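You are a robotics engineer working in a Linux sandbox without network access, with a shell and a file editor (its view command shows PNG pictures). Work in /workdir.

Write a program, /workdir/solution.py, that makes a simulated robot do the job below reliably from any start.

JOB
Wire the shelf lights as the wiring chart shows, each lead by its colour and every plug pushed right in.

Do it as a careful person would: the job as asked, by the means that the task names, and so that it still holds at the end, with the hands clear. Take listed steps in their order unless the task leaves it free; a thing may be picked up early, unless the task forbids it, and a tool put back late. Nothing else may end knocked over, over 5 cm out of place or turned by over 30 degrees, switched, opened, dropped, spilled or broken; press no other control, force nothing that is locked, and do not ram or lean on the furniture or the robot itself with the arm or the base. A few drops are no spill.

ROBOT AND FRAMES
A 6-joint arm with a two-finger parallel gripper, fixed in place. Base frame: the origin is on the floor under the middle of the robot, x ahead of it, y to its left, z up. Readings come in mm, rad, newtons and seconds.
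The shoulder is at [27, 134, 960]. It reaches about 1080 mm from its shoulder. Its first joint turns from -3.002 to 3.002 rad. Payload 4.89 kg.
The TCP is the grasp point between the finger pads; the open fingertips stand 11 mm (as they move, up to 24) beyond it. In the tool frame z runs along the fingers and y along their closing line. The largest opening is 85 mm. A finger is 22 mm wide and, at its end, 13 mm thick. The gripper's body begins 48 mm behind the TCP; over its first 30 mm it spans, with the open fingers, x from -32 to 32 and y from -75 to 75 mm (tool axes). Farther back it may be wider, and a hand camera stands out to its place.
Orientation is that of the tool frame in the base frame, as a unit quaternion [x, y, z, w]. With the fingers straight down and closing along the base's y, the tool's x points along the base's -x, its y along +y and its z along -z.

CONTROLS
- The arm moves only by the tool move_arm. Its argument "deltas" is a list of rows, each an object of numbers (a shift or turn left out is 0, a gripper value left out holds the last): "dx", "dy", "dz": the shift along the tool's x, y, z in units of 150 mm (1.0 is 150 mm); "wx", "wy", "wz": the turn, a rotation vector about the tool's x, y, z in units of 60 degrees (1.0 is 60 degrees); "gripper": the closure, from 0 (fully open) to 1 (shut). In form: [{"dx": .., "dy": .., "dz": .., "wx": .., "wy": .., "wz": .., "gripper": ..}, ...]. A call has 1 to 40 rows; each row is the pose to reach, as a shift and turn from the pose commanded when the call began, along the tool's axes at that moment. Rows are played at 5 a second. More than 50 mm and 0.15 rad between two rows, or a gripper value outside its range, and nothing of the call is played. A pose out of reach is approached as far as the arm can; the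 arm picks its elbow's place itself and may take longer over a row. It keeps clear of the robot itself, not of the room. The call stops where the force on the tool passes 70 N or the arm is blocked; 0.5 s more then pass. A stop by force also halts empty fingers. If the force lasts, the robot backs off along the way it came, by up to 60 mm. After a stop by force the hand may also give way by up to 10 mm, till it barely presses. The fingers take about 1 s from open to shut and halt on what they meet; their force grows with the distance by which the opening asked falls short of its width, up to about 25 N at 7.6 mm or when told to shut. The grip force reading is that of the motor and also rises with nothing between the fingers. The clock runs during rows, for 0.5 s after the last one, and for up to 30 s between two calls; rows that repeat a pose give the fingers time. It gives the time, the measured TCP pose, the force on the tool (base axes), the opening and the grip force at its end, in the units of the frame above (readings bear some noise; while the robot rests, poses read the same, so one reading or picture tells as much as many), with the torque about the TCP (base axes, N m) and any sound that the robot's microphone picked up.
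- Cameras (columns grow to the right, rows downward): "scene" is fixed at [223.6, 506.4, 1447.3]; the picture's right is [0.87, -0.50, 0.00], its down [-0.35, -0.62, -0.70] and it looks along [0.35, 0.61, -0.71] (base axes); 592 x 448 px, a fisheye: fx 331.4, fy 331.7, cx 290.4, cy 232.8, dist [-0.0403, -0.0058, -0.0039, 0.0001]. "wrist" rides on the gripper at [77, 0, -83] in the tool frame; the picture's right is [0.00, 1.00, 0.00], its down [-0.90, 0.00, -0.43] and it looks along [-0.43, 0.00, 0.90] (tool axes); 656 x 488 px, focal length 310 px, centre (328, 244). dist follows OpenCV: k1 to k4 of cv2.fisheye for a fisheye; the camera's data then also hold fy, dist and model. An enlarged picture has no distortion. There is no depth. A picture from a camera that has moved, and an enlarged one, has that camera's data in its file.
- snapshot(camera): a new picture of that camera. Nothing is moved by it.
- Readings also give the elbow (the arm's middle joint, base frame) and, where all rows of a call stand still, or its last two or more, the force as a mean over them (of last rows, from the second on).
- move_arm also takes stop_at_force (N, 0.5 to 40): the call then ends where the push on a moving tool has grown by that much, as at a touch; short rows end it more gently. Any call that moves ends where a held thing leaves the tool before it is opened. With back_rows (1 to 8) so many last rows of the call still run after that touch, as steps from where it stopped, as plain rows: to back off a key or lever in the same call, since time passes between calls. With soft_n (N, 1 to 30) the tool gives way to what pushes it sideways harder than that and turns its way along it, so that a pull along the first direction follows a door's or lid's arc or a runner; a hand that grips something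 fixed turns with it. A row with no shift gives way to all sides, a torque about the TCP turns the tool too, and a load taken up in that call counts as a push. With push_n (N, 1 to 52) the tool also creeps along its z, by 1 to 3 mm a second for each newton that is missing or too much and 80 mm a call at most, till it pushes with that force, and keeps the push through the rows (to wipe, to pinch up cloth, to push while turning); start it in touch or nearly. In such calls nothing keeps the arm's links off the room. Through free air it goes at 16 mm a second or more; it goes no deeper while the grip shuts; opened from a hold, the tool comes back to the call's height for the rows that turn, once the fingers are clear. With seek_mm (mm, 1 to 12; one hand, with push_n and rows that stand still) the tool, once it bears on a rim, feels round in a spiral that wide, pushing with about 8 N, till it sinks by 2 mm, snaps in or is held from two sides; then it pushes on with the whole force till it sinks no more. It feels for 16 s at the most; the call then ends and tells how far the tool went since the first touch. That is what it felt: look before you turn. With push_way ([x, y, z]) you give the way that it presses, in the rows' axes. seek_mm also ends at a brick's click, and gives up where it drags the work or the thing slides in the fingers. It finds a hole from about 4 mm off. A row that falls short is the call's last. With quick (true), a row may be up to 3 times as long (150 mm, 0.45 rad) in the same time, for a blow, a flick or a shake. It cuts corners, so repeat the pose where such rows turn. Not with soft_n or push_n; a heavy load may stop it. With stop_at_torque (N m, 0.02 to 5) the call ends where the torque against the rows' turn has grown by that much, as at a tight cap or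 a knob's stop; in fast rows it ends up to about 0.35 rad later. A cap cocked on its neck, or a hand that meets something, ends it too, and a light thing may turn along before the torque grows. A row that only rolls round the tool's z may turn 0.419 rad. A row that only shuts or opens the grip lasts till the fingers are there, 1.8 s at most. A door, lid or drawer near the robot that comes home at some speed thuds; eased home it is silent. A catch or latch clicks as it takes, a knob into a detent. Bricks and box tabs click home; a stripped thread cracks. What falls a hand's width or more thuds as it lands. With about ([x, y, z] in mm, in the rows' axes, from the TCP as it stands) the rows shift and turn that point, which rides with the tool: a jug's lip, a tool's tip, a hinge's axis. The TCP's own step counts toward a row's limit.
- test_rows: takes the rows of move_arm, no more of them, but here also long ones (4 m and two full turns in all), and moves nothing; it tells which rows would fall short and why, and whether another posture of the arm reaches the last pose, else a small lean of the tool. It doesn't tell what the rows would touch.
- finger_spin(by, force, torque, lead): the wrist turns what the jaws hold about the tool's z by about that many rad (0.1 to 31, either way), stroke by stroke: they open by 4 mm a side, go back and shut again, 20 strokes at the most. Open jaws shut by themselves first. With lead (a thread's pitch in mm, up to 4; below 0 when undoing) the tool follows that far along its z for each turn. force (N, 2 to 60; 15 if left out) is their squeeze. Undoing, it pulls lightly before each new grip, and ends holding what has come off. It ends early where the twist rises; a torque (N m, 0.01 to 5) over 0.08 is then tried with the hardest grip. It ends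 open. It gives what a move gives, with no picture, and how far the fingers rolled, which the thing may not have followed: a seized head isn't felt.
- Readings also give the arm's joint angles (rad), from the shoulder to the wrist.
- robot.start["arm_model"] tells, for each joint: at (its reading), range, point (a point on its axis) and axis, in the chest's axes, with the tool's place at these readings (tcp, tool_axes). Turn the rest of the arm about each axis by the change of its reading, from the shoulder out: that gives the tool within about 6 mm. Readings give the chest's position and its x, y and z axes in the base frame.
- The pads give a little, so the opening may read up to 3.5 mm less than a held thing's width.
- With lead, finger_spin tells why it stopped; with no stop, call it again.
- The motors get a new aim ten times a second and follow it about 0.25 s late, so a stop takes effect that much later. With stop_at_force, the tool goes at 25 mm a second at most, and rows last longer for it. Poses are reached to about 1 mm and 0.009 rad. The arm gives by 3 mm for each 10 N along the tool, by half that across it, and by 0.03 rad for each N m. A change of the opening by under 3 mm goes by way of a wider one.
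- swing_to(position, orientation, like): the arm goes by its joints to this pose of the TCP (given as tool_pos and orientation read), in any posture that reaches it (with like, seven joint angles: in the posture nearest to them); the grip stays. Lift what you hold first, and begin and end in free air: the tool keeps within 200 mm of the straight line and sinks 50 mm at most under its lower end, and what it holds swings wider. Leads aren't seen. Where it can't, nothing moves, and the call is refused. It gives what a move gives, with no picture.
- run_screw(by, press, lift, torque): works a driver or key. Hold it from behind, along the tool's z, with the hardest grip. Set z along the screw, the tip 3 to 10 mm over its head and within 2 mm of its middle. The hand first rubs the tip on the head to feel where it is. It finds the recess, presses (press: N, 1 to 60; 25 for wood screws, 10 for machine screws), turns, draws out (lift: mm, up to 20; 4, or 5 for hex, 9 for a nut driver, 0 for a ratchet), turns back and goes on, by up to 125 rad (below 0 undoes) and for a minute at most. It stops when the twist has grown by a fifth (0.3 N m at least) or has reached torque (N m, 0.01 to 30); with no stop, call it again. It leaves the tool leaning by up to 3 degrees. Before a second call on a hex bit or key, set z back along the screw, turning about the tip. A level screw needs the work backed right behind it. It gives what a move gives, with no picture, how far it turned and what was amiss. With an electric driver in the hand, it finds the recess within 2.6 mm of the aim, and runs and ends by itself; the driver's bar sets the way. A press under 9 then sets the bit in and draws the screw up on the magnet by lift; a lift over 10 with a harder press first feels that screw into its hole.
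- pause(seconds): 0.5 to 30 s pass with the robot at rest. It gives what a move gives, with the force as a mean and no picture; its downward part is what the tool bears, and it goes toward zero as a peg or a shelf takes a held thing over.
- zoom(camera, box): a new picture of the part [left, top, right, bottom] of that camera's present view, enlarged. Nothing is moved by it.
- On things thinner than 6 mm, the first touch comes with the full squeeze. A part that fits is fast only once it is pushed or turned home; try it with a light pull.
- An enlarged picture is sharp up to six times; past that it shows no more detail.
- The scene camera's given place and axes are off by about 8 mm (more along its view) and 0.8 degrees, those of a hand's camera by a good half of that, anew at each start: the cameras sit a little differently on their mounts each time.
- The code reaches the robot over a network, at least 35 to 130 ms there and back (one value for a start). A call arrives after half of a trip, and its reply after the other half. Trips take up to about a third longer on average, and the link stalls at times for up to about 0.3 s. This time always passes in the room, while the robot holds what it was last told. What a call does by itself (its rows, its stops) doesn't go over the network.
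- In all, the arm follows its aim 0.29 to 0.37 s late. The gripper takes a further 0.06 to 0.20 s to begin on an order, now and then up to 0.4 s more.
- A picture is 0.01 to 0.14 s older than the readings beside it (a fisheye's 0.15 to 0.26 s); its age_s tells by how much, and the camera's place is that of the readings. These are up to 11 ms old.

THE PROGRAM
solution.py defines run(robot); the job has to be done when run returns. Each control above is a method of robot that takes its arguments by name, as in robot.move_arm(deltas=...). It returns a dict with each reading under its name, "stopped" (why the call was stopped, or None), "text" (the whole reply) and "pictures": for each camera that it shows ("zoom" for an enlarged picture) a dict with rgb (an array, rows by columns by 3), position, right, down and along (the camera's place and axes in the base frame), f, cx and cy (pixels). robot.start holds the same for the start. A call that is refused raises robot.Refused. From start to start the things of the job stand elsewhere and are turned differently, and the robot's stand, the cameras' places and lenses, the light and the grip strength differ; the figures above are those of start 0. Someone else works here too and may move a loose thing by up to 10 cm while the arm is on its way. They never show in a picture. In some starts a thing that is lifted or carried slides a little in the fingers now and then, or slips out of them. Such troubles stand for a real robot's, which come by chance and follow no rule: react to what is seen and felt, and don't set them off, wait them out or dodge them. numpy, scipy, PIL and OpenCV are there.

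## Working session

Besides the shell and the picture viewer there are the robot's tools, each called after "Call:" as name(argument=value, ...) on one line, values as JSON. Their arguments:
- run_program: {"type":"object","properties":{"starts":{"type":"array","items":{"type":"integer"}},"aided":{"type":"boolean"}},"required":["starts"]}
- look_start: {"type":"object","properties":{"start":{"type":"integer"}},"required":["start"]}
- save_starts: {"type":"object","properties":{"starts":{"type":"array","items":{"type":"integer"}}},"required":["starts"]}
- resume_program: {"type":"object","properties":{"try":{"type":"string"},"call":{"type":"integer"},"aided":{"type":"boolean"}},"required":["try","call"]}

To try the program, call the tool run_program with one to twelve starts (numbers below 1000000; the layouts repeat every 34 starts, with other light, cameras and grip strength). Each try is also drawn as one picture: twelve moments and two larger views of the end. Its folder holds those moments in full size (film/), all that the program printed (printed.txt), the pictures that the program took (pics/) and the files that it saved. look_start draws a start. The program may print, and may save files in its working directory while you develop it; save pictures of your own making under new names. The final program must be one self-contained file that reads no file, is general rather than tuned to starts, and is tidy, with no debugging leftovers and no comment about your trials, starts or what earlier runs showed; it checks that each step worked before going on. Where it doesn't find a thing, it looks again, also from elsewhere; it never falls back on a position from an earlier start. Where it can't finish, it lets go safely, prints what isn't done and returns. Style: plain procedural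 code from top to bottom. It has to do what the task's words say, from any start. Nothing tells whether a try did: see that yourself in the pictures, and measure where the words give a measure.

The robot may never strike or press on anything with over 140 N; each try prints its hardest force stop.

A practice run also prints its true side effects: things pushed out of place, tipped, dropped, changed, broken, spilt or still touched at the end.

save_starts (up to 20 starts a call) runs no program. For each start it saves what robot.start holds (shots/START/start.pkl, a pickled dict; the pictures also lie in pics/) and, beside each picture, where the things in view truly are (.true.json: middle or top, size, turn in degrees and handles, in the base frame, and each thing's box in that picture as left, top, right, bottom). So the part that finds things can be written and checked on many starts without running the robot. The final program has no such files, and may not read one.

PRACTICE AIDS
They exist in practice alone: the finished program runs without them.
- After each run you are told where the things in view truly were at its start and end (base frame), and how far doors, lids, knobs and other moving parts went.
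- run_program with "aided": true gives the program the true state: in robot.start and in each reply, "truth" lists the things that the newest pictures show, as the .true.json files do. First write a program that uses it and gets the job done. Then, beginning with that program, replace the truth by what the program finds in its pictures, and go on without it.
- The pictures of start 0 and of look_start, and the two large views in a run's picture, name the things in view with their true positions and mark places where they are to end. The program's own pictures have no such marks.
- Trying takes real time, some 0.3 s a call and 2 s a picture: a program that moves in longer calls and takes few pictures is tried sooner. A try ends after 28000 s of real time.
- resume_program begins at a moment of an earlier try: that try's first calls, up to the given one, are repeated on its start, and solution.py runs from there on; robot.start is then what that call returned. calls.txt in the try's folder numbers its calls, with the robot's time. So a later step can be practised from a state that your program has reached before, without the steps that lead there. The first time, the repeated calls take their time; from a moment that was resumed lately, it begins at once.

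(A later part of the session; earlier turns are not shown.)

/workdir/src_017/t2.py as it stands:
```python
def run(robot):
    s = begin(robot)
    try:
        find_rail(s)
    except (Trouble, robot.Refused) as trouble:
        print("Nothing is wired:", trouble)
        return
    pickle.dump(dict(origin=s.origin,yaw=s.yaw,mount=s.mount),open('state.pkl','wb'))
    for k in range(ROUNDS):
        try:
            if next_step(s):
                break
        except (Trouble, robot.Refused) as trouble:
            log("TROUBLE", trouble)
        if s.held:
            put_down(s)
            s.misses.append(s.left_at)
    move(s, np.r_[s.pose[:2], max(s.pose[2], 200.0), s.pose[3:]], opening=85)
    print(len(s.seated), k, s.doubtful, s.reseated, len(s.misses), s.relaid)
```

```bash
cd /workdir && cat src/p3_pictures.py src/p4_rail.py src/p5_plugs.py
```

```text
# ---------------------------------------------------------------- pictures

def view_of(s, picture, mount=None):
    """The picture with its camera in the working frame, corrected for the mount's error."""
    mount = s.mount if mount is None else mount
    left, _, right = np.linalg.svd(np.column_stack([picture[k] for k in ("right", "down", "along")]))
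    axes = left @ right
    place = picture["position"] + axes @ mount[:3]
    return SimpleNamespace(picture=picture, rgb=picture["rgb"], f=picture["f"],
                           centre=np.array([picture["cx"], picture["cy"]]) - 0.5,
                           place=s.axes.T @ (place - s.origin),
                           axes=s.axes.T @ axes @ turn(mount[3:]))


def look(s):
    return view_of(s, s.robot.snapshot(camera="wrist")["pictures"]["wrist"])


def look_closely(s, point, half_size):
    """An enlarged picture that shows about half_size mm above and below the point."""
    mount = turn(s.mount[3:])
    lean = np.radians(CAMERA_LEAN)
    axes = s.hand @ np.array([[0, -np.cos(lean), -np.sin(lean)], [1, 0, 0], [0, -np.sin(lean), np.cos(lean)]])
    q = (point - s.tcp - s.hand @ CAMERA_PLACE - axes @ s.mount[:3]) @ axes @ mount
    size = np.array(s.wrist["rgb"].shape[1::-1], float)
    half = size / 2 * np.clip(s.wrist["f"] * half_size / q[2] / (size[1] / 2), 1 / 6, 1.0)
    middle = np.clip(size / 2 + s.wrist["f"] * q[:2] / q[2], half, size - half)
    box = [int(round(x)) for x in (*(middle - half), *(middle + half))]
    return view_of(s, s.robot.zoom(camera="wrist", box=box)["pictures"]["zoom"])


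def project(view, points):
    q = (np.asarray(points, float) - view.place) @ view.axes
    return view.centre + view.f * q[..., :2] / np.maximum(q[..., 2:], 1e-3)


def sample(image, pixels, outside=0.0):
    pixels = np.clip(pixels, -10, 10000).astype(np.float32)
    values = cv2.remap(image, pixels[..., 0], pixels[..., 1], cv2.INTER_LINEAR,
                       borderMode=cv2.BORDER_CONSTANT, borderValue=(outside,) * 3)
    return values.reshape(pixels.shape[:-1] + image.shape[2:])


def grid(us, vs, h):
    u, v = np.meshgrid(us, vs)
    return np.dstack([u, v, np.full(u.shape, h)])


def box_corners(middle, half):
    return np.add(middle, np.multiply(half, [(x, y, z) for x in (-1, 1) for y in (-1, 1) for z in (-1, 1)]))


def cover(mask, view, points, value=1.0):
    """Paint over what the points' hull takes up in the view."""
    pixels = np.clip(project(view, points), -5000, 5000)
    cv2.fillConvexPoly(mask, cv2.convexHull(np.int32(np.round(pixels))), value)


def clear_of_fingers(view):
    """1 where the view can't show the wide open fingers."""
    rows, columns = view.rgb.shape[:2]
    mask = np.ones((rows, columns), np.float32)
    for side in (-1, 1):
        outline = np.array([(0.32, 0.15), (0.55, 0.15), (0.85, 0.46), (1.2, 0.46), (1.2, 0.9),
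                            (0.0, 0.9), (0.0, 0.66), (0.42, 0.66), (0.32, 0.4)]) * (side, 1)
        cv2.fillPoly(mask, [np.int32(view.centre + view.f * outline)], 0.0)
    return mask


def hue_and_light(rgb):
    logs = np.log(rgb.astype(np.float32) + 6.0)
    return logs[..., [0, 2]] - logs[..., [1]], np.log(rgb.astype(np.float32).mean(-1) + 6.0)


def wood_hue(rgb):
    """The hue of the table's wood in this light, or None if none is seen."""
    hue = hue_and_light(cv2.blur(rgb, (5, 5)))[0].reshape(-1, 2)
    warmth = hue[:, 0] - hue[:, 1]
    wood = (hue[:, 0] > 0.03) & (hue[:, 0] < 0.5) & (hue[:, 1] < -0.12) & (warmth > 0.36) & (warmth < 1.0)
    return np.median(hue[wood], axis=0) if wood.mean() > 0.02 else None


def hue_classes(rgb, wood):
    """For each name in HUES, where the picture is nearest to that hue."""
    hue = hue_and_light(rgb)[0] - wood
    nearest = np.argmin([np.linalg.norm(hue - np.float32(h), axis=-1) for h in HUES.values()], axis=0)
    return {name: nearest == k for k, name in enumerate(HUES)}


def looking_pose(s, target, distance, heading, slope):
    """The hand pose whose camera has the target just above the fingers in its picture.

    slope is the angle of the line of sight below the horizontal.
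    """
    sight = ahead(heading) * np.cos(np.radians(slope)) - UP * np.sin(np.radians(slope))
    tilt = 90.0 - slope - CAMERA_LEAN + 5.0
    return np.r_[target - distance * sight - hand_axes(heading, tilt) @ CAMERA_PLACE, heading, tilt]


# ---------------------------------------------------------------- finding the rail

def guess_rail(s, view, heading):
    """Where a long grey row stands on wood: (score, origin, yaw) in the working frame."""
    wood = wood_hue(view.rgb)
    if wood is None:
        return 0.0, None, None
    is_wood = hue_classes(cv2.blur(view.rgb, (3, 3)), wood)["wood"]
    woodiness = np.where(is_wood, 1.0, -1.0).astype(np.float32) * clear_of_fingers(view)
    us, vs = np.arange(-1200.0, 1200.0, 6.0), np.arange(300.0, 1300.0, 6.0)
    # Strips as (height, u from, u to, v from, v to, weight): wood counts up, grey down.
    strips = [(82, -80, 695, 6, 36, -0.25), (20, -80, 695, 0, 6, -0.15), (0, -80, 695, -45, -15, 0.25),
              (88, -80, 380, 60, 78, 0.15), (0, -140, -105, -6, 12, 0.1), (0, 720, 750, -6, 12, 0.1)]
    best = (0.0, None, None)
    for yaw in np.arange(heading - 70.0, heading + 70.0, 1.5):
        axes = turn(UP * np.radians(yaw))
        score = 0.0
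        for h, u0, u1, v0, v1, weight in strips:
            seen = sample(woodiness, project(view, grid(us + (u0 + u1) / 2, vs + (v0 + v1) / 2, h) @ axes.T))
            score = score + weight * cv2.blur(seen, ((u1 - u0) // 6 | 1, (v1 - v0) // 6 | 1))
        row, column = np.unravel_index(np.argmax(score), score.shape)
        if score[row, column] > best[0]:
            best = (score[row, column], axes @ [us[column], vs[row], 0.0], yaw)
    return best


def match_sockets(view, h):
    """Slide the row of sockets over the picture at this height: (score, sockets that fit, origin, yaw)."""
    grey = np.log(view.rgb.astype(np.float32).mean(-1) + 10.0)
    us, vs = np.arange(-170.0, 850.0), np.arange(-90.0, 91.0)
    centres = grid(us, vs, h)
    middle = sample(grey, project(view, centres), 9.0)
    darkness = {}
    for size in {socket[1:] for socket in SOCKETS.values()}:
        rim = [sample(grey, project(view, centres + (a * (size[0] + 3.5), 0, b * (size[1] + 3.5))))
               for a in (-1, 0, 1) for b in (-1, 0, 1) if a or b]
        darkness[size] = cv2.dilate(np.clip(np.min(rim, axis=0) - middle, 0, 0.6), np.ones((2, 2)))
    best = (0.0, 0, None, None)
    for yaw in np.arange(-5.0, 5.0, 0.1):
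        along = turn(UP * np.radians(yaw))[:, 0]
        parts = []
        for u, *size in SOCKETS.values():
            column, row = np.round((300.0, 0.0) + (u - 300.0) * along[:2] - (us[0], vs[0])).astype(int)
            parts.append(darkness[tuple(size)][row - 50:row + 51, column - 150:column + 151])
        total = np.sum(parts, axis=0)
        row, column = np.unravel_index(np.argmax(total), total.shape)
        if total[row, column] > best[0]:
            count = sum(part[row, column] > 0.15 for part in parts)
            origin = np.array([150.0 + column, row - 50.0, h - SOCKET_H]) - 300.0 * along
            best = (total[row, column], count, origin, yaw)
    return best


def find_hole(view, name, slack):
    """The pixel of an empty socket's middle, if it shows within slack mm of its place."""
    u, half_width, half_height = SOCKETS[name]
    pitch = 0.2
    across = np.arange(-half_width - slack - 2, half_width + slack + 2, pitch)
    upward = np.arange(-half_height - slack - 2, half_height + slack + 2, pitch)
    points = grid(u + across, SOCKET_H + upward, 0.0)[..., [0, 2, 1]]
    pixels = project(view, points)
    grey = sample(view.rgb.astype(np.float32).mean(-1), pixels, -1000.0)
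    bright, dark = np.percentile(grey, 70), grey.min()
    if dark < 0 or dark > 0.7 * bright:
        return None
    labels, count = ndimage.label(grey < (bright + dark) / 2)
    expected = half_width * half_height * (4.0 if half_width > half_height else np.pi)
    for k in range(1, count + 1):
        blob = labels == k
        extent = np.ptp(points[blob], axis=0)[[0, 2]]
        if (0.65 < blob.sum() * pitch ** 2 / expected < 1.4
                and np.all(np.abs(extent - (2 * half_width, 2 * half_height)) < 1.8)
                and not (blob[[0, -1]].any() or blob[:, [0, -1]].any())):
            weight = np.clip((bright - grey) / (bright - dark) * 2.0 - 0.5, 0, 1)
            weight *= ndimage.binary_dilation(blob, iterations=4)
            return project(view, np.tensordot(weight, points, 2) / weight.sum())
    return None


def adjust_rail(s, pictures, slack):
    """Fit the rail's place and the camera's mount to the holes in all the pictures."""
    sightings = []
    for picture in pictures:
        view = view_of(s, picture)
        holes = {name: find_hole(view, name, slack) for name in SOCKETS}
        holes = {name: pixel for name, pixel in holes.items() if pixel is not None}
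        if holes:
            sightings.append((picture, np.array([(SOCKETS[name][0], 0.0, SOCKET_H) for name in holes]),
                              np.array(list(holes.values()))))
    if sum(len(pixels) for _, _, pixels in sightings) < 3:
        return 0, np.inf

    def misses(x):
        axes = turn(UP * np.radians(x[3]))
        errors = [(project(view_of(s, picture, x[4:]), x[:3] + points @ axes.T) - pixels).ravel()
                  for picture, points, pixels in sightings]
        return np.concatenate(errors + [[(s.origin[2] + x[2] - TABLE_Z) * 0.03], x[4:7] * 0.06, x[7:] * 30.0])

    fit = least_squares(misses, np.r_[np.zeros(4), s.mount], loss="soft_l1", f_scale=0.4, x_scale="jac")
    s.mount = fit.x[4:]
    set_frame(s, s.origin + s.axes @ fit.x[:3], s.yaw + fit.x[3])
    errors = np.linalg.norm(fit.fun[:-7].reshape(-1, 2), axis=1)
    return len(errors), np.median(errors)


def calibrate(s, first_picture):
    """See the sockets from many sides, to pin down both the rail and the camera's mount."""
    pictures = [first_picture]
    adjust_rail(s, pictures, 5.0)
    sights = [(520, 190, -20, 25), (400, 190, -35, 30), (300, 180, 0, 22), (300, 200, 0, 62),
              (260, 190, 35, 30), (90, 180, 20, 25), (120, 190, -25, 45)]
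    for attempt in range(2):
        for u, distance, heading, slope in sights:
            pose = looking_pose(s, np.array([u, 0.0, SOCKET_H]), distance + 15 * attempt, heading, slope)
            if reach_left(s, pose) > 0 and move(s, pose, rest=2):
                pictures.append(look(s).picture)
                adjust_rail(s, pictures, 5.0)
        count, error = adjust_rail(s, pictures, 2.0)
        log("calibrated", count, error, s.origin, s.yaw, s.mount)
        if count >= 22 and error < 0.8:
            return True
    return False


def find_rail(s):
    """Look round for the rail, then make its frame the working frame."""
    for heading, distance in ((-45, 350), (-15, 320), (-75, 380), (-35, 330), (20, 350), (-110, 350)):
        go(s, np.r_[s.pose[:2], max(s.pose[2], 350.0), s.pose[3:]], opening=85, rest=0)
        s.mount = np.zeros(6)
        set_frame(s, (s.shoulder[0], s.shoulder[1], TABLE_Z), 0.0)
        move(s, np.r_[450.0 * ahead(heading) + 480.0 * UP, heading, 10.0], rest=2)
        score, origin, yaw = guess_rail(s, look(s), heading)
        log("guess", heading, score, origin, yaw)
        if score < 0.5:
            continue
        set_frame(s, s.origin + origin, yaw)
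        move(s, looking_pose(s, np.array([290.0, 0.0, SOCKET_H]), distance, 0.0, 38.0), rest=2)
        view = look(s)
        score, count, origin, yaw = max((match_sockets(view, SOCKET_H + dh) for dh in range(-12, 13, 4)),
                                        key=lambda match: match[0])
        log("match", score, count, origin, yaw)
        if count >= 8:
            set_frame(s, s.origin + s.axes @ origin, s.yaw + yaw)
            if calibrate(s, view.picture):
                return
    raise Trouble("the rail of devices was not found")


# ---------------------------------------------------------------- seeing plugs
# A plug's pose is its body's middle and its axes (right, ahead to the pin, up).

def plug_at(centre, heading, pitch=0.0):
    return SimpleNamespace(centre=np.array(centre, float),
                           axes=turn(UP * np.radians(heading)) @ turn([np.radians(pitch), 0.0, 0.0]))


def pitch_of(plug):
    return np.degrees(np.arcsin(plug.axes[2, 1]))


def plug_shape(colour):
    """Points on the rounded body and on the cable's sleeve, in the plug's own axes."""
    half = np.array([LEADS[colour].width / 2, BODY / 2, THICK / 2]) - ROUNDING
    a, b = np.meshgrid(np.linspace(0, np.pi / 2, 5), np.linspace(0, np.pi / 2, 5))
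    bulge = ROUNDING * np.dstack([np.cos(a) * np.cos(b), np.sin(a) * np.cos(b), np.sin(b)]).reshape(-1, 3)
    body = np.vstack([(half + bulge) * (x, y, z) for x in (-1, 1) for y in (-1, 1) for z in (-1, 1)])
    ring = np.linspace(0, 2 * np.pi, 28, endpoint=False)
    sleeve = np.vstack([np.column_stack([r * np.cos(ring), np.full(28, y), r * np.sin(ring)])
                        for y, r in SLEEVE])
    return body, sleeve


def silhouette(view, colour, plug, spacing=1.0):
    """Points of the plug (own axes) on its outline in the view, and the outward normals."""
    parts = []
    for points in plug_shape(colour):
        pixels = project(view, plug.centre + points @ plug.axes.T).astype(np.float32)
        order = cv2.convexHull(pixels, returnPoints=False).ravel()
        parts.append((points[order], pixels[order]))
    scale = view.f / np.linalg.norm(plug.centre - view.place)
    found, normals = [], []
    for (points, pixels), (_, other) in zip(parts, parts[::-1]):
        sides = np.roll(pixels, -1, axis=0) - pixels
        lengths = np.linalg.norm(sides, axis=1) + 1e-9
        ends = np.cumsum(lengths)
        for at in np.arange(0.0, ends[-1], spacing * scale):
            k = np.searchsorted(ends, at)
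            share = 1.0 - (ends[k] - at) / lengths[k]
            point = points[k] + share * (points[(k + 1) % len(points)] - points[k])
            pixel = tuple(map(float, pixels[k] + share * sides[k]))
            if point[1] > SLEEVE[1][0] + 0.3 and cv2.pointPolygonTest(other, pixel, True) < -0.6 * scale:
                found.append(point)
                normals.append(np.array([sides[k, 1], -sides[k, 0]]) / lengths[k])
    return np.array(found), np.array(normals), scale


def lead_mask(s, rgb, colour):
    """From 0 to 1: how much each pixel looks like a lead of this colour."""
    hue, light = hue_and_light(cv2.GaussianBlur(rgb, (0, 0), 0.6))
    own = "grey" if colour == "black" else colour
    distances = {name: np.linalg.norm(hue - s.wood - np.float32(h), axis=-1) for name, h in HUES.items()}
    lead = np.min([d for name, d in distances.items() if name != own], axis=0) - distances[own]
    mask = np.clip(0.5 + lead / 0.3, 0, 1)
    if colour == "black":
        wood = distances["wood"] < 0.2
        level = np.median(light[wood]) if wood.mean() > 0.03 else np.percentile(light, 70)
        mask *= np.clip(0.5 + (level - 0.1 - light) / 0.2, 0, 1)
    return mask.astype(np.float32)


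def edges_near(view, mask, pixels, normals, reach, scale):
    """Along each normal, the offset in pixels to where the plug ends, and whether it does."""
    side = int(max(2, round(0.9 * scale)))
    offsets = np.arange(-int(reach) - side - 2, int(reach) + side + 3)
    lines = pixels[:, None] + offsets[None, :, None] * normals[:, None]
    inside = sample(mask, lines, 0.5)
    step = ndimage.correlate1d(inside, np.r_[np.ones(side), 0, -np.ones(side)] / side, axis=1)
    step[:, np.abs(offsets) > reach] = -1.0
    best = np.argmax(step - 0.15 * np.abs(offsets) / reach, axis=1)
    colours = np.sqrt(sample(view.rgb.astype(np.float32), lines))
    slope = np.linalg.norm(np.gradient(colours, axis=1), axis=2) ** 2
    slope *= np.abs(offsets[None] - offsets[best, None]) <= min(side, 2)
    return slope @ offsets / (slope.sum(1) + 1e-6), step[np.arange(len(best)), best] > 0.5


def fit_plug(s, views, colour, guess, spread, reaches=(5.0, 3.0, 1.5, 0.8, 0.6), hidden=None):
    """Fit the plug's outline to the views. spread is the doubt in the guess (3 x mm, 3 x deg).

    Returns the pose, with .seen (the outline's share that fits) and .error (mm).
    """
    masks = [lead_mask(s, view.rgb, colour) for view in views]

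    def posed(x):
        return SimpleNamespace(centre=guess.centre + guess.axes @ x[:3],
                               axes=guess.axes @ turn(np.radians(x[3:])))

    def gaps(x):
        plug = posed(x)
        return np.concatenate([((project(view, plug.centre + points @ plug.axes.T) - edges) * normals).sum(1) / scale
                               for view, points, normals, edges, scale in matches])

    def misses(x):
        gap = gaps(x) / (reach / 2)
        return np.r_[reach / 2 * np.sign(gap) * np.sqrt(np.log1p(gap ** 2)), 0.3 * x / spread]

    x = np.zeros(6)
    for reach in reaches:
        plug, matches, total = posed(x), [], 0
        for view, mask in zip(views, masks):
            points, normals, scale = silhouette(view, colour, plug)
            pixels = project(view, plug.centre + points @ plug.axes.T)
            offsets, good = edges_near(view, mask, pixels, normals, max(2.0, reach * scale), scale)
            shown = np.ones(len(points), bool)
            if hidden is not None:
                shown = sample(hidden, pixels + 0.5 * scale * normals) < 0.5
            good &= shown
            total += shown.sum()
            matches.append((view, points[good], normals[good], (pixels + offsets[:, None] * normals)[good], scale))
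        x = least_squares(misses, x, max_nfev=12).x
    plug, errors = posed(x), np.abs(gaps(x))
    plug.seen = (errors < max(0.4, reaches[-1] / 2)).sum() / max(total, 1)
    plug.error = np.median(errors) if len(errors) else np.inf
    log_fit(views, matches, plug, colour)
    return plug


def find_plugs(s, view, colour, h=LYING_H):
    """All that looks like a loose plug of this colour in the view, each with a .score."""
    mask = lead_mask(s, view.rgb, colour)
    shown = clear_of_fingers(view)
    for name in s.seated:
        cover(shown, view, box_corners((SOCKETS[name][0], -20.0, SOCKET_H), (11.0, 22.0, 9.0)), 0.0)
    us, vs = np.arange(-200.0, s.table_end), np.arange(s.table_edge - 15.0, 0.0)
    above = sample(mask * shown, project(view, grid(us, vs, h))) > 0.5
    if colour == "black":
        above &= (vs[:, None] > s.table_edge) & (vs[:, None] < -9)
    depth = ndimage.distance_transform_edt(ndimage.binary_closing(above, iterations=1))
    labels, count = ndimage.label(depth > 5.0)
    plugs = []
    for k in range(1, count + 1):
        rows, columns = np.nonzero(labels == k)
        if len(rows) < 12 or len(rows) > 1500 or depth[rows, columns].max() > 18:
            continue
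        middle = np.array([us[columns].mean(), vs[rows].mean(), h])
        best = None
        for heading in np.arange(-180.0, 180.0, 10.0):
            plug = plug_at(middle, heading)
            points, normals, scale = silhouette(view, colour, plug, 2.5)
            pixels = project(view, middle + points @ plug.axes.T)
            probes = project(view, middle + np.outer([-20, -25, -29, 21, 25, 29], plug.axes[:, 1]))
            shifts = grid(np.arange(-9.0, 9.1, 1.5), np.arange(-9.0, 9.1, 1.5), 0.0).reshape(-1, 3)
            moved = (project(view, middle + shifts) - project(view, middle))[:, None]
            gap = max(1.3, 1.8 * scale) * normals
            score = (0.7 * (sample(mask, pixels - gap + moved) - sample(mask, pixels + gap + moved, 0.5)).mean(1)
                     + sample(mask, probes + moved) @ np.repeat([0.1, -0.1], 3))
            if best is None or score.max() > best.score:
                best = plug_at(middle + shifts[np.argmax(score)], heading)
                best.score = score.max()
        plugs.append(best)
    return plugs
```

```bash
cd /workdir && cat src/p6_survey.py src/p7_hand.py
```

```text
# ---------------------------------------------------------------- surveying the table

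def seated_plug(name):
    return plug_at((SOCKETS[name][0], -BODY / 2, SOCKET_H), 0.0)


def pose_over(s, target, distance, headings, steepest=75):
    """The steepest view of the target that the arm can take up."""
    for slope in range(steepest, 30, -7):
        for heading in headings:
            pose = looking_pose(s, np.array(target, float), distance, heading, slope)
            if reach_left(s, pose) > 0 and room_left(pose, 85.0) > 8:
                return pose
    raise Trouble("the place can't be looked at")


def travel(s, pose, opening=None, rest=2):
    """Take the empty hand to the pose, keeping above the devices and the leads."""
    h = max(min(s.pose[2], pose[2]), 135.0)
    way = [np.r_[s.pose[:2], h, s.pose[3:]]] if s.pose[2] < h else []
    way += [np.r_[pose[:2], h, pose[3:]]] if pose[2] < h else []
    go(s, *way, pose, opening=opening, rest=rest)


def see_seated(s, socket):
    """Look at a plug in its socket from above. Returns its pose, or None if it isn't there."""
    expected = seated_plug(socket)
    travel(s, pose_over(s, expected.centre, 210.0, (0.0, -15.0, -30.0), steepest=86), opening=85)
    view = look_closely(s, expected.centre, 36.0)
    # Only its rear is fitted; the front shows poorly against the device.
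    hidden = np.zeros(view.rgb.shape[:2], np.float32)
    cover(hidden, view, box_corners((SOCKETS[socket][0], 8.0, SOCKET_H), (30.0, 20.0, 8.0)))
    plug = fit_plug(s, [view], COLOUR_OF[socket], expected, np.array([1.5, 4.0, 0.03, 0.2, 0.2, 6.0]),
                    (8.0, 5.0, 3.0, 1.5, 0.8, 0.6), hidden)
    log("  seated", socket, len(FITS), desc(plug), "off", plug.centre - expected.centre)
    return plug if plug.seen > 0.55 and abs(plug.centre[0] - expected.centre[0]) < 5.0 else None


def measure_table(s):
    """Note the hue of the table, and find its front edge and right end from where the wood stops."""
    s.wood = wood_hue(np.vstack([view.rgb for view in s.views]))
    if s.wood is None:
        raise Trouble("the table doesn't show")
    us, vs = np.arange(0.0, 1000.0, 2.0), np.arange(-400.0, -20.0, 2.0)
    wood = np.max([sample(hue_classes(view.rgb, s.wood)["wood"].astype(np.float32), project(view, grid(us, vs, 0.0)))
                   for view in s.views], axis=0)
    s.table_edge = vs[np.argmax(np.cumsum(0.5 - wood[:, :350].mean(1)))]
    s.table_end = us[np.argmax(np.cumsum(wood[(vs > s.table_edge + 10) & (vs < -50)].mean(0) - 0.5))]
    log("table", s.table_edge, s.table_end)


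def map_leads(s):
    """Map where each lead shows on the table, at 1 mm, and note which lies on which."""
    s.places = grid(np.arange(-200.0, s.table_end), np.arange(s.table_edge, -10.0), 3.0)
    nearest = np.argmin([np.abs(s.places[..., 0] - view.middle) for view in s.views], axis=0)
    s.maps, s.on_top = {}, set()
    for colour in CHART:
        seen = [sample(lead_mask(s, view.rgb, colour), project(view, s.places)) for view in s.views]
        s.maps[colour] = ndimage.binary_opening(np.choose(nearest, seen) > 0.5, np.ones((2, 2)))
    s.maps["black"] &= ~ndimage.binary_dilation(s.maps["blue"], iterations=2)
    for lower in CHART:
        # Where one lead crosses another, it cuts the lower one's picture in two.
        labels, count = ndimage.label(s.maps[lower], np.ones((3, 3)))
        pieces = [labels == k for k in range(1, count + 1) if (labels == k).sum() > 40]
        between = sum(ndimage.distance_transform_edt(~piece) < 15.0 for piece in pieces) > 1
        s.on_top |= {(upper, lower) for upper in CHART if upper != lower and (s.maps[upper] & between).sum() > 20}


def misses_at(s, plug):
    return sum(np.linalg.norm(plug.centre - place) < 12.0 for place in s.misses)


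def note_seated(s):
    """Keep s.seated true to what is seen; a surprise is checked from nearby."""
    for socket, colour in COLOUR_OF.items():
        view = min(s.views, key=lambda view: abs(view.middle - SOCKETS[socket][0]))
        points = seated_plug(socket).centre + grid([-3.0, 0.0, 3.0], [-12.0, -6.0, 0.0, 6.0], 5.0)
        share = sample(lead_mask(s, view.rgb, colour), project(view, points)).mean()
        if share < 0.5 if socket in s.seated else share > 0.8:
            log("SURPRISE", socket, share)
            s.seated.discard(socket)
            if see_seated(s, socket):
                s.seated.add(socket)


def note_loose(s):
    """List the plugs that lie on the table, by colour."""
    s.loose = {}
    for colour, sockets in CHART.items():
        wanted, found = len(set(sockets) - s.seated), []
        for view in s.views if wanted else []:
            for plug in find_plugs(s, view, colour):
                aside = abs(plug.centre[0] - view.middle)
                plug.rank = plug.score - aside / 1000.0 - 0.1 * misses_at(s, plug)
                if plug.score > 0.5 and aside < 230.0:
                    found.append(plug)
        plugs = []
        for plug in sorted(found, key=lambda plug: -plug.rank):
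            if all(np.linalg.norm(plug.centre - other.centre) > 14 for other in plugs):
                plugs.append(plug)
        s.loose[colour] = plugs[:wanted]
        log("  loose", colour, [(p.centre[:2].round().tolist(), round(heading_of(p.axes[:, 1])), round(float(p.score), 2)) for p in plugs])


def survey(s, stations):
    """Look over the table from these places along it, and note where all leads and plugs are."""
    s.views = []
    for u in stations if s.pose[0] < np.mean(stations) else stations[::-1]:
        travel(s, pose_over(s, (u, -95.0, 0.0), 390.0, (0.0, -15.0, -30.0)), opening=85)
        s.views.append(look_closely(s, np.array([u, -115.0, 0.0]), 185.0))
        s.views[-1].middle = u
    if s.wood is None:
        measure_table(s)
    note_seated(s)
    map_leads(s)
    log("  on top", s.on_top)
    note_loose(s)
    log_map(s, s.views)


# ---------------------------------------------------------------- taking hold of a plug

PLUGGING_TILTS = (25.0, 30.0, 35.0, 39.0, 21.0)
OTHER_TILTS = (12.0, 45.0, 0.0, -12.0, -25.0)
CABLE_TILTS = (0.0, 10.0, -10.0, 20.0, -20.0, 30.0)


def room_left(pose, opening):
    """The gap in mm between the hand and the devices, the chart and the goods at the left."""
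    half = opening / 2
    boxes = [((0, 0, 5), (11, half + 13, 19)), ((0, 0, -31), (19, min(half + 38, 75), 17)),
             ((0, 0, -75), (34, 75, 27)), ((0, 0, -195), (48, 48, 95)), ((78, 0, -96), (27, 24, 23))]
    cube = np.stack(np.meshgrid(*[np.linspace(-1, 1, 5)] * 3), axis=-1).reshape(-1, 3)
    points = np.vstack([np.add(middle, cube * size) for middle, size in boxes])
    u, v, h = (pose[:3] + points @ hand_axes(pose[3], pose[4]).T).T
    beside = np.maximum(RAIL_ENDS[0] - u, u - RAIL_ENDS[1])
    return min(np.max([beside, -v, h - RAIL_TOP], axis=0).min(), np.max([beside, -8 - v, h - 9], axis=0).min(),
               np.maximum(135 - v, h - 360).min(), np.maximum(u + 185, h - 215).min(), h[-len(cube):].min() - 8)


def grip_pose(plug, heading, tilt, clearance=1.0):
    """The hand round the plug, with its lowest edge this far above the plug's underside."""
    tips = plug.centre.copy()
    tips[2] = max(clearance, plug.centre[2] - LYING_H + 1.0) + 11.0 * abs(np.sin(np.radians(tilt)))
    return np.r_[tips - FINGERTIP * hand_axes(heading, tilt)[:, 2], heading, tilt]


def choose_grip(s, plug, sockets=(), tilts=PLUGGING_TILTS):
    """The hand's (heading, tilt) for gripping this plug and taking it to the sockets, or None."""
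    heading = heading_of(plug.axes[:, 1])
    for tilt in tilts:
        if any(reach_left(s, grip_pose(seated_plug(socket), 0.0, tilt)) < 0 for socket in sockets):
            continue
        for turned in (heading, heading - np.copysign(360.0, heading)):
            pose = grip_pose(plug, turned, tilt + pitch_of(plug))
            if min(reach_left(s, pose), reach_left(s, pose + (0, 0, 35, 0, 0))) > 0 and room_left(pose, 30.0) > 3:
                return pose[3], pose[4]
    return None


def any_grip(s, plug, sockets=()):
    """A grip that suits the sockets if there is one, or else one for moving the plug."""
    return choose_grip(s, plug, sockets) or choose_grip(s, plug) or choose_grip(s, plug, tilts=OTHER_TILTS)


def hold_pose(held, centre, heading):
    """The hand pose that puts the held plug level at this place."""
    return np.r_[np.array(centre) - hand_axes(heading, held.tilt) @ held.offset, heading, held.tilt]


def held_plug(s):
    """Where the held plug is now."""
    level = s.hand @ hand_axes(0.0, s.held.tilt).T
    return SimpleNamespace(centre=s.tcp + s.hand @ s.held.offset, axes=level)


def note_hold(s, plug):
    s.held.offset = s.hand.T @ (plug.centre - s.tcp)
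    s.held.tilt = measured_pose(s, s.pose[3])[4] - pitch_of(plug)


def holding(s):
    return s.held is not None and abs(s.width - s.held.width) < 2.0


def see_held(s):
    """Measure how the plug sits in the fingers. Returns False if that can't be made out."""
    colour, expected = s.held.colour, held_plug(s)
    view = look_closely(s, expected.centre, 28.0)
    hidden = np.zeros(view.rgb.shape[:2], np.float32)
    half = LEADS[colour].width / 2
    for side in (-1, 1):
        finger = box_corners((0, side * (half + 5.0), 5.0), (11.5, 7.5, 19.5))
        cover(hidden, view, s.tcp + finger @ s.hand.T)
    for reaches in ((3.0, 2.0, 1.2, 0.7, 0.6), (8.0, 6.0, 4.0, 3.0, 2.0, 1.2, 0.7, 0.6)):
        plug = fit_plug(s, [view], colour, expected, np.array([0.7, 3.0, 3.0, 6.0, 0.3, 0.3]), reaches, hidden)
        log("  held", len(FITS), desc(plug), "shift", (plug.centre - expected.centre) @ expected.axes, "w", s.width)
        if plug.seen > 0.65:
            note_hold(s, plug)
            return True
    return False


def other_leads(s, view, colour, points):
    """The share of these points at which the view shows a lead of another colour."""
    pixels = project(view, points)
    return np.mean(np.max([sample(lead_mask(s, view.rgb, other), pixels) for other in CHART if other != colour], axis=0) > 0.7)


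def see_loose(s, colour, rough):
    """Look at a loose plug from nearby. Returns its pose with the .view, or None."""
    heading = heading_of(rough.axes[:, 1])
    pose = pose_over(s, rough.centre, 210.0, (np.clip(heading, -90, 90), np.clip(heading, -45, 45), 0.0, -30.0, 30.0, 60.0))
    travel(s, pose, opening=85)
    view = look_closely(s, rough.centre, 55.0)
    near = [plug for plug in find_plugs(s, view, colour)
            if plug.score > 0.4 and np.linalg.norm(plug.centre - rough.centre) < 30]
    if not near:
        log("  not seen near")
        return None
    lying = min(near, key=lambda plug: np.linalg.norm(plug.centre - rough.centre))
    plug = fit_plug(s, [view], colour, lying, np.array([4.0, 4.0, 0.3, 4.0, 3.0, 10.0]))
    for pitch in (-35.0, -18.0, 18.0):
        # A bent cable, or another lead, may prop the plug up.
        if plug.seen < 0.85:
            guess = plug_at(lying.centre + UP * abs(pitch) / 5.0, heading_of(lying.axes[:, 1]), pitch)
            propped = fit_plug(s, [view], colour, guess, np.array([4.0, 4.0, 2.0, 4.0, 10.0, 10.0]))
            plug = propped if propped.seen > plug.seen + 0.1 else plug
    plug.view = view
    top = plug.centre + grid([-3.0, 0.0, 3.0], np.arange(-22.0, 13.0), 5.0) @ plug.axes.T
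    plug.covered = other_leads(s, view, colour, top) > 0.04
    log("  near", len(FITS), desc(plug), "cov", other_leads(s, view, colour, top))
    return plug if plug.seen > 0.5 else None


def close_on(s, colour, width, plug, heading, tilt, clearance=1.0):
    """From just above the plug, lower the fingers round it and shut them. Returns whether it is held."""
    pose = grip_pose(plug, heading, tilt, clearance)
    go(s, pose + (0, 0, 30, 0, 0), pose + (0, 0, 17, 0, 0), rest=0)
    if not move(s, pose, step=6.0, stop_at_force=5.0):
        log("  down stopped", s.tcp - pose[:3], s.force, s.halt)
        if s.tcp[2] > grip_pose(plug, heading, tilt)[2] + 6.0:
            return False
        move(s, s.pose + (0, 0, 1, 0, 0))
    move(s, s.pose, opening=0)
    centre = plug.centre - s.hand[:, 1] * (s.hand[:, 1] @ (plug.centre - s.tcp))
    s.held, s.taken_from = SimpleNamespace(colour=colour, width=width), centre
    note_hold(s, plug_at(centre, heading, pitch_of(plug)))
    log("  shut", s.width, s.force, "clearance", clearance, s.halt)
    if not holding(s):
        let_go(s)
    return holding(s)


def grasp(s, colour, plug, sockets):
    """Look once more from just above a loose plug, then grip it. Returns whether it is held."""
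    width, first_view, grip = LEADS[colour].width, plug.view, any_grip(s, plug, sockets)
    if not grip:
        return False
    travel(s, grip_pose(plug, *grip) + (0, 0, 32, 0, 0), opening=width + 12.0)
    view = look_closely(s, plug.centre, 30.0)
    plug = fit_plug(s, [first_view, view], colour, plug, np.array([4.0, 4.0, 4.0, 10.0, 10.0, 10.0]))
    grip = any_grip(s, plug, sockets)
    log("  over", len(FITS), desc(plug), "grip", grip and np.array(grip))
    if plug.seen < 0.6 or not grip:
        return False
    beside = grid(np.outer([-1, 1], width / 2 + np.arange(2.0, 20.0)).ravel(), np.arange(-16.0, 10.0), -6.0)
    crowded = other_leads(s, first_view, colour, plug.centre + beside @ plug.axes.T) > 0.005
    return close_on(s, colour, width, plug, *grip, 5.0 if crowded else 1.0)


def find_pinch(s, colour):
    """A stretch of this lead's cable with room for the fingers, heading for its nearer plug; or None."""
    points, taken = s.places[s.maps[colour]], np.any(list(s.maps.values()), axis=0).astype(np.float32)
    fingers = grid(np.outer([-1, 1], np.arange(7.0, 29.0)).ravel(), np.arange(-15.0, 16.0), 0.0)
    options = []
    for point in points[::15]:
        near = points[np.linalg.norm(points - point, axis=1) < 15.0]
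        centre = np.r_[near.mean(0)[:2], LYING_H]
        along = np.linalg.svd(near - near.mean(0), full_matrices=False)[2][0]
        if not 70 < len(near) < 220 or centre[1] < s.table_edge + 12.0:
            continue
        to_plug = min((plug.centre - centre for plug in s.loose[colour]), key=np.linalg.norm, default=along)
        pinch = plug_at(centre, heading_of(along if along @ to_plug > 0 else -along))
        pinch.grip = choose_grip(s, pinch, tilts=CABLE_TILTS)
        if pinch.grip and not sample(taken, (centre + fingers @ pinch.axes.T - s.places[0, 0])[..., :2]).any():
            options.append((abs(np.linalg.norm(to_plug) - 70.0) + 300.0 * len(caged(pinch, wired(s), 15.0))
                            + 50.0 * misses_at(s, pinch), pinch))
    return min(options, key=lambda option: option[0])[1] if options else None


def let_go(s):
    """Open a little and draw the fingers off along their own length."""
    s.left_at, s.held = held_plug(s).centre, None
    for _ in range(2):
        if move(s, s.pose, opening=max(s.width, 15.0) + 9.0):
            break
    move(s, s.pose + np.r_[-30.0 * hand_axes(*s.pose[3:])[:, 2], 0, 0], rest=0)
```

```bash
cd /workdir && cat src/p8_plugging.py src/p8b_plan.py src/p9_state.py src/t2.py
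```

```text
# ---------------------------------------------------------------- carrying and plugging in

CARRY_H, CLEAR_H, STAND_OFF = 66.0, 150.0, -105.0
TWIST_COST = 80.0


def loop_gap(colour, point):
    """How far a point lies outside the loop that this lead makes once it is plugged in."""
    left, right = (SOCKETS[name][0] for name in CHART[colour])
    half = (right - left) / 2
    radius = min(half, 90.0)
    du = np.maximum(abs(point[0] - left - half) - half + radius, 0.0)
    dv = np.maximum(-point[1] - LEADS[colour].loop + radius, 0.0)
    return np.hypot(du, dv) - radius


def wired(s):
    return [colour for colour, sockets in CHART.items() if s.seated.issuperset(sockets)]


def carry(s, *places):
    """Take the held plug through these (u, v, h, heading). Returns False if it snags or slips out."""
    poses = [hold_pose(s.held, place[:3], place[3]) for place in places]
    done = move(s, *poses, step=25.0, rest=0, stop_at_force=6.0)
    log("  carried", done, s.halt, held_plug(s).centre, s.force, s.width)
    return done and holding(s)


def within_reach(s, u, v, h, heading=0.0):
    """The place nearest to this one where the arm can hold the plug."""
    shifts = [(du, dv) for du in np.arange(-400.0, 401.0, 10.0) for dv in np.arange(-60.0, 101.0, 10.0)
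              if v + dv > min(v, s.table_edge + 60.0) - 1.0]
    for du, dv in sorted(shifts, key=lambda shift: np.hypot(shift[0], 2.0 * shift[1])):
        pose = hold_pose(s.held, (u + du, v + dv, h), heading)
        if reach_left(s, pose) > 0 and room_left(pose, 20.0) > 3:
            return u + du, v + dv, h, heading
    raise Trouble("the place is out of reach")


def crowding(s, colour, coming=()):
    """Places (u, v) on the table, and how hard a plug of this lead would be to pick up at each."""
    u, v = s.places[::5, ::5, 0], s.places[::5, ::5, 1]
    cables = np.any([s.maps[other] for other in CHART if other != colour], axis=0).astype(np.float32)
    cost = 400.0 * cv2.GaussianBlur(cables, (0, 0), 18.0)[::5, ::5]
    cost = cost + 8.0 * np.maximum(0.0, np.max([s.table_edge + 55.0 - v, v + 90.0, -90.0 - u, u - s.table_end + 80.0], axis=0))
    for other in {*wired(s), *coming} - {colour}:
        cost += 5.0 * np.clip(38.0 - loop_gap(other, (u, v)), 0.0, 60.0)
    for other, plugs in s.loose.items():
        for plug in plugs if other != colour else []:
            cost += 8.0 * np.maximum(0.0, 55.0 - np.hypot(u - plug.centre[0], v - plug.centre[1]))
    return u.ravel(), v.ravel(), cost.ravel()


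def lift_lead(s):
    """Raise the held lead till all of it hangs clear of the table. Returns False if it snags or slips out."""
    u, v, h = held_plug(s).centre
    return carry(s, (u, v, max(h, 35.0), s.pose[3]), within_reach(s, u, v, CLEAR_H, s.pose[3]),
                 within_reach(s, u, STAND_OFF, LEADS[s.held.colour].length + 15.0))


def landing(s, colour, side):
    """The best place on this side (1: right, -1: left) of a lead's first plug for its second: (cost, u, v)."""
    (first, second), length = CHART[colour][::side], LEADS[colour].length
    us, vs, costs = crowding(s, colour)
    aside = (us - SOCKETS[first][0]) * side
    costs += 2.0 * np.abs(np.hypot(aside, vs) - 0.68 * length) + 5.0 * np.maximum(0.0, 0.3 * length - aside)
    for place in s.misses:
        costs += 3.0 * np.maximum(0.0, 40.0 - np.hypot(us - place[0], vs - place[1]))
    return min((costs[k] + 150.0 * (not choose_grip(s, plug_at((us[k], vs[k], LYING_H), -85.0 * side), [second])),
                us[k], vs[k]) for k in np.argsort(costs)[:120:8])


def lay_and_insert(s, bent_to=0):
    """Lift the held lead, lay its other plug down on a clear place, and put the held plug in.

    The cable stays untwisted if that place is on the side that it is bent to.
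    """
    colour, length, options = s.held.colour, LEADS[s.held.colour].length, []
    for side, socket in zip((1, -1), CHART[colour]):
        cost, u, v = landing(s, colour, side)
        too_far = reach_left(s, hold_pose(s.held, seated_plug(socket).centre, 0.0)) < 0
        options.append((cost + 1000.0 * too_far + TWIST_COST * (side == -bent_to), socket, side, u, v))
    _, socket, side, u, v = min(options)
    log("  hoist", (u, v), socket, "bent", bent_to, side, [round(option[0]) for option in options])
    # The stiff cable leaves the plug backwards, so its end hangs well behind the hand.
    steps = ((45.0, 65.0, length + 15.0), (-0.1 * length, 55.0, 0.85 * length), (-0.4 * length, 50.0, CLEAR_H))
    if lift_lead(s) and carry(s, *[within_reach(s, u + side * du, v + dv, h) for du, dv, h in steps]):
        insert(s, socket)


def lay_straight(s):
    """Lift a lead that is held by its cable, and lay it down along the clearest part of the table."""
    length = LEADS[s.held.colour].length
    us, vs, costs = (values.reshape(s.places[::5, ::5].shape[:2]) for values in crowding(s, s.held.colour))
    span = int(0.85 * length / 5.0)
    costs = costs[:, :-span] + costs[:, span:] + 0.1 * np.abs(us[:, :-span] - 200.0)
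    row, column = np.unravel_index(np.argmin(costs), costs.shape)
    u, v = us[row, column + span], vs[row, column]
    log("  straight", u, v)
    steps = ((45.0, length + 15.0), (0.45 * length, CLEAR_H), (0.7 * length, 20.0))
    if lift_lead(s) and carry(s, *[within_reach(s, u - du, v, h, 90.0) for du, h in steps]):
        let_go(s)


def put_down(s, coming=()):
    """Lay the held plug on a clear spot nearby, pointing at the devices."""
    if holding(s):
        start, h = held_plug(s).centre, max(held_plug(s).centre[2], 35.0)
        us, vs, costs = crowding(s, s.held.colour, coming)
        costs = costs + np.hypot(us - start[0], vs - start[1])
        for plug in s.loose[s.held.colour]:
            if np.linalg.norm(plug.centre - s.taken_from) > 10.0:
                costs += 8.0 * np.maximum(0.0, 55.0 - np.hypot(us - plug.centre[0], vs - plug.centre[1]))
        for k in np.argsort(costs):
            pose = hold_pose(s.held, (us[k], vs[k], LYING_H), 0.0)
            if reach_left(s, pose) > 10 and room_left(pose, 30.0) > 5:
                log("  put down at", us[k], vs[k])
                carry(s, (*start[:2], h, s.pose[3]), (us[k], vs[k], h, 0.0))
                break
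    if holding(s):
        move(s, hold_pose(s.held, (*held_plug(s).centre[:2], LYING_H + 0.5), s.pose[3]), step=10.0, stop_at_force=4.0)
    let_go(s)


def push_home(s, pose):
    """Push from this pose till the plug goes no farther, then ease off. Returns whether it snapped."""
    pose, snapped, push, advance = pose.copy(), False, 0.0, 7.0
    for _ in range(8):
        pose[1] += advance
        moved = move(s, pose, step=2.5, rest=3)
        push, snapped = -s.force[1], snapped or bool(s.reply.get("heard"))
        log("  push %.1f" % advance, held_plug(s).centre - (0, -15, 45), s.force, s.reply.get("heard"), s.halt)
        if not moved or push > 18.0 or held_plug(s).centre[1] > 6.0 - BODY / 2:
            break
        advance = np.clip((23.0 - push) / 3.3, 1.5, 5.0)
    for _ in range(3):
        if push < 4.0:
            break
        move(s, s.pose - (0, min((push - 1.0) / 3.6, 5.0), 0, 0, 0), step=2.5, rest=3)
        push = -s.force[1]
    return snapped


def insert(s, socket):
    """Bring the held plug to its socket and push it in. Returns whether it went home."""
    u, pin = SOCKETS[socket][0], LEADS[s.held.colour].pin
    for shift in ((0.0, 0.0), (0.0, 0.0), (0.0, 1.5), (0.0, -1.5)):
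        # Dipped, the plug shows against the wood rather than against the devices.
        pose = hold_pose(s.held, (u, STAND_OFF, CARRY_H), 0.0)
        while pose[4] > s.held.tilt - 20.0 and reach_left(s, pose - (0, 0, 0, 0, 2)) > 0:
            pose[4] -= 2.0
        if not (move(s, pose, step=25.0, rest=2, stop_at_force=6.0) and holding(s) and see_held(s)):
            return False
        target = np.array([u + shift[0], -BODY / 2 - pin - 3.0, SOCKET_H + shift[1]])
        pose, home = hold_pose(s.held, target, 0.0), hold_pose(s.held, seated_plug(socket).centre, 0.0)
        log("  hold", s.held.offset, s.held.tilt, "room", room_left(home, 27.0), "reach", reach_left(s, home))
        if room_left(home, 27.0) < 1.0 or reach_left(s, home) < -5.0:
            return False
        if not move(s, pose - (0, 22, -3, 0, 0), pose - (0, 10, 0, 0, 0), pose, step=20.0, rest=3):
            return False
        miss = (held_plug(s).centre - target) * (1, 0, 1)
        pose[:3] -= np.where(np.abs(miss) > 0.5, 0.7 * miss, 0.0)
        if push_home(s, pose) or held_plug(s).centre[1] > -BODY / 2 - 1.0:
            s.seated.add(socket)
            let_go(s)
            return True
        if not (move(s, pose - (0, 15, 0, 0, 0), step=10.0) and holding(s)):
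            return False
    return False


def unplug(s, socket):
    """Draw a plug out of its socket. Returns whether it is held."""
    colour, plug = COLOUR_OF[socket], see_seated(s, socket)
    grip = plug and choose_grip(s, plug, [socket])
    if not grip:
        return False
    travel(s, grip_pose(plug, *grip) + (0, 0, 32, 0, 0), opening=LEADS[colour].width + 9.0)
    if not close_on(s, colour, LEADS[colour].width, plug, *grip):
        return False
    s.seated.discard(socket)
    move(s, s.pose - (0, 25, 0, 0, 0), step=5.0)
    log("  unplugged", s.width, s.force, s.halt, s.reply.get("heard"))
    return carry(s, (SOCKETS[socket][0], STAND_OFF, CARRY_H, 0.0))


# ---------------------------------------------------------------- what to do next

def caged(plug, loops, margin=28.0):
    return [colour for colour in loops if loop_gap(colour, plug.centre) < margin]


def rate_plugs(s, colour):
    """Note for each loose plug of a lead which side its cable is bent to, and its trouble as the first one."""
    costs = {side: landing(s, colour, side)[0] for side in (1, -1)}
    for plug in s.loose[colour]:
        plug.bent_to = 1 if sum((other.centre - plug.centre) @ plug.axes[:, 0] for other in s.loose[colour]) > 0 else -1
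        plug.landing = min(costs[plug.bent_to], costs[-plug.bent_to] + TWIST_COST) / 100.0
        plug.trouble = 5.0 * misses_at(s, plug)
        if not choose_grip(s, plug, CHART[colour]):
            plug.trouble += 2.0 if any_grip(s, plug) else 20.0


def first_plug(s, colour, loops, now=False):
    """For a lead lying loose: the plug to take first were these loops wired, and a cost for its trouble."""
    options = []
    for plug in s.loose[colour]:
        cost = plug.trouble + 10.0 * bool(caged(plug, loops)) + now * plug.landing
        for other in s.loose[colour]:
            if other is not plug:
                cost += sum(1.0 + (LEADS[loop].length > 350) for loop in caged(other, loops))
        options.append((plug, cost))
    return min(options, key=lambda option: option[1], default=(None, 50.0))


def out_of_hand(s, plug):
    return misses_at(s, plug) > 1 or not any_grip(s, plug)


def take(s, colour, rough, sockets=()):
    """Pick up a loose plug, with a grip that suits the sockets if there is one. Returns whether it is held."""
    s.misses.append(rough.centre)
    plug = see_loose(s, colour, rough)
    if plug and (not plug.covered or misses_at(s, rough) > 2) and grasp(s, colour, plug, sockets):
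        s.misses.pop()
        return True
    log("  MISS")
    return False


def free_lead(s, colour):
    """Lay a lead out afresh by its cable, if none of its plugs can be had. Returns whether that was tried."""
    if any(not (out_of_hand(s, plug) or caged(plug, wired(s))) for plug in s.loose[colour]):
        return False
    if s.relaid.count(colour) > 3 or any((other, colour) in s.on_top for other in CHART if other not in wired(s)):
        return False
    pinch = find_pinch(s, colour)
    log("PINCH", colour, pinch and pinch.centre, pinch and pinch.grip)
    if pinch is None:
        return False
    s.relaid.append(colour)
    s.misses.append(pinch.centre)
    travel(s, grip_pose(pinch, *pinch.grip) + (0, 0, 32, 0, 0), opening=26.0)
    if close_on(s, colour, CABLE, pinch, *pinch.grip):
        lay_straight(s)
    return True


def start_lead(s):
    """Choose the lead that is least in the others' way, and put its first plug in."""
    done = wired(s)
    left = [colour for colour in LEADS if colour not in done]
    if any(free_lead(s, colour) for colour in left):
        return
    for colour in left:
        rate_plugs(s, colour)

    def trouble(order):
        return sum(first_plug(s, colour, done + list(order[:k]), k == 0)[1] * (1.02 if k == 0 else 1.0)
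                   + 12.0 * sum((later, colour) in s.on_top for later in order[k + 1:]) for k, colour in enumerate(order))

    colour, *others = min(permutations(left), key=trouble)
    log("ORDER", colour, others, trouble([colour] + others), s.reply["time"])
    for other in others:
        # A lead whose plugs would both end up under the new loop is first moved aside.
        plug, cost = first_plug(s, other, done)
        if first_plug(s, other, done + [colour])[1] > cost + 6.0 and caged(plug, [colour]) and not out_of_hand(s, plug):
            log("STAGE", other, plug.centre)
            if take(s, other, plug):
                put_down(s, [colour])
            return
    plug, _ = first_plug(s, colour, done, now=True)
    log("FIRST", colour, plug and plug.centre)
    if plug and take(s, colour, plug, CHART[colour]):
        lay_and_insert(s, plug.bent_to)


def finish_lead(s, colour):
    """Put in a lead's second plug; if that can't be had, unplug the lead and lay it out afresh."""
    first, socket = sorted(CHART[colour], key=lambda name: name not in s.seated)
    plug = s.loose[colour][0] if s.loose[colour] else None
    log("SECOND", colour, plug and plug.centre, socket, s.reply["time"])
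    if plug is None or out_of_hand(s, plug) or (caged(plug, wired(s), 0.0) and colour not in s.relaid):
        log("REROUTE", colour, first)
        s.relaid.append(colour)
        if unplug(s, first):
            lay_and_insert(s)
    elif take(s, colour, plug, [socket]):
        start, heading = held_plug(s).centre, s.pose[3]
        halfway = (start[:2] + (SOCKETS[socket][0], STAND_OFF)) / 2
        if carry(s, (*(start - 15.0 * ahead(heading))[:2], 35.0, heading), (*halfway, CARRY_H, heading / 3)):
            insert(s, socket)


def check_plugs(s):
    """Look closely at each plug, and seat one again that stands out or askew. Returns whether none had to be."""
    s.doubtful = []
    for socket in [name for name in SOCKETS if name in s.seated]:
        plug = see_seated(s, socket)
        if plug and plug.centre[1] > -BODY / 2 - 1.0 and abs(heading_of(plug.axes[:, 1])) < 4.0:
            continue
        if s.reseated.count(socket) < 2:
            log("REPUSH", socket)
            s.reseated.append(socket)
            if unplug(s, socket):
                insert(s, socket)
            return False
        s.doubtful.append(socket)
    return True


def next_step(s):
    """Look at the table and do what is due. Returns True when nothing is."""
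    survey(s, (0.0, 310.0, 620.0))
    if not all(s.loose[colour] or colour in wired(s) for colour in CHART):
        survey(s, (-50.0, 155.0, 465.0, 660.0))
    begun = [colour for socket, colour in COLOUR_OF.items() if socket in s.seated and colour not in wired(s)]
    if begun:
        finish_lead(s, begun[0])
    elif len(wired(s)) < len(CHART):
        start_lead(s)
    else:
        return check_plugs(s)
    return False


def begin(robot):
    start = robot.start
    s = SimpleNamespace(robot=robot, origin=np.array([0.0, 0.0, TABLE_Z]), yaw=0.0, axes=np.eye(3),
                        mount=np.zeros(6), wrist=start["pictures"]["wrist"], seated=set(), held=None, wood=None,
                        misses=[], reseated=[], doubtful=[], relaid=[])
    s.shoulder = np.add(start["chest position"], start["arm_model"]["point"][0])
    take_reading(s, start)
    s.pose = measured_pose(s, -90.0)
    s.aim = (s.origin + s.tcp, s.hand)
    return s


def run(robot):
    s, checked = begin(robot), False
    try:
        find_rail(s)
    except (Trouble, robot.Refused) as trouble:
        print("No lead is wired:", trouble)
        return
    pickle.dump(dict(origin=s.origin,yaw=s.yaw,mount=s.mount),open('state.pkl','wb'))
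    for _ in range(ROUNDS):
        try:
            checked = next_step(s)
        except (Trouble, robot.Refused) as trouble:
            log("TROUBLE", trouble)
            print("A step failed:", trouble)
        if s.held:
            put_down(s)
            s.misses.append(s.left_at)
        if checked:
            break
    move(s, np.r_[s.pose[:2], max(s.pose[2], 250.0), s.pose[3:]], opening=85)
    for socket, colour in COLOUR_OF.items():
        if socket not in s.seated:
            print(f"Not done: the {colour} lead is not in {socket}.")
        elif not checked or socket in s.doubtful:
            print(f"Not sure: the {colour} plug may not be right in {socket}.")
    if checked and not s.doubtful:
        print("All five leads are wired as the chart shows, and every plug is right in.")
    log_end(_, s.reseated, len(s.misses), s.relaid)
```

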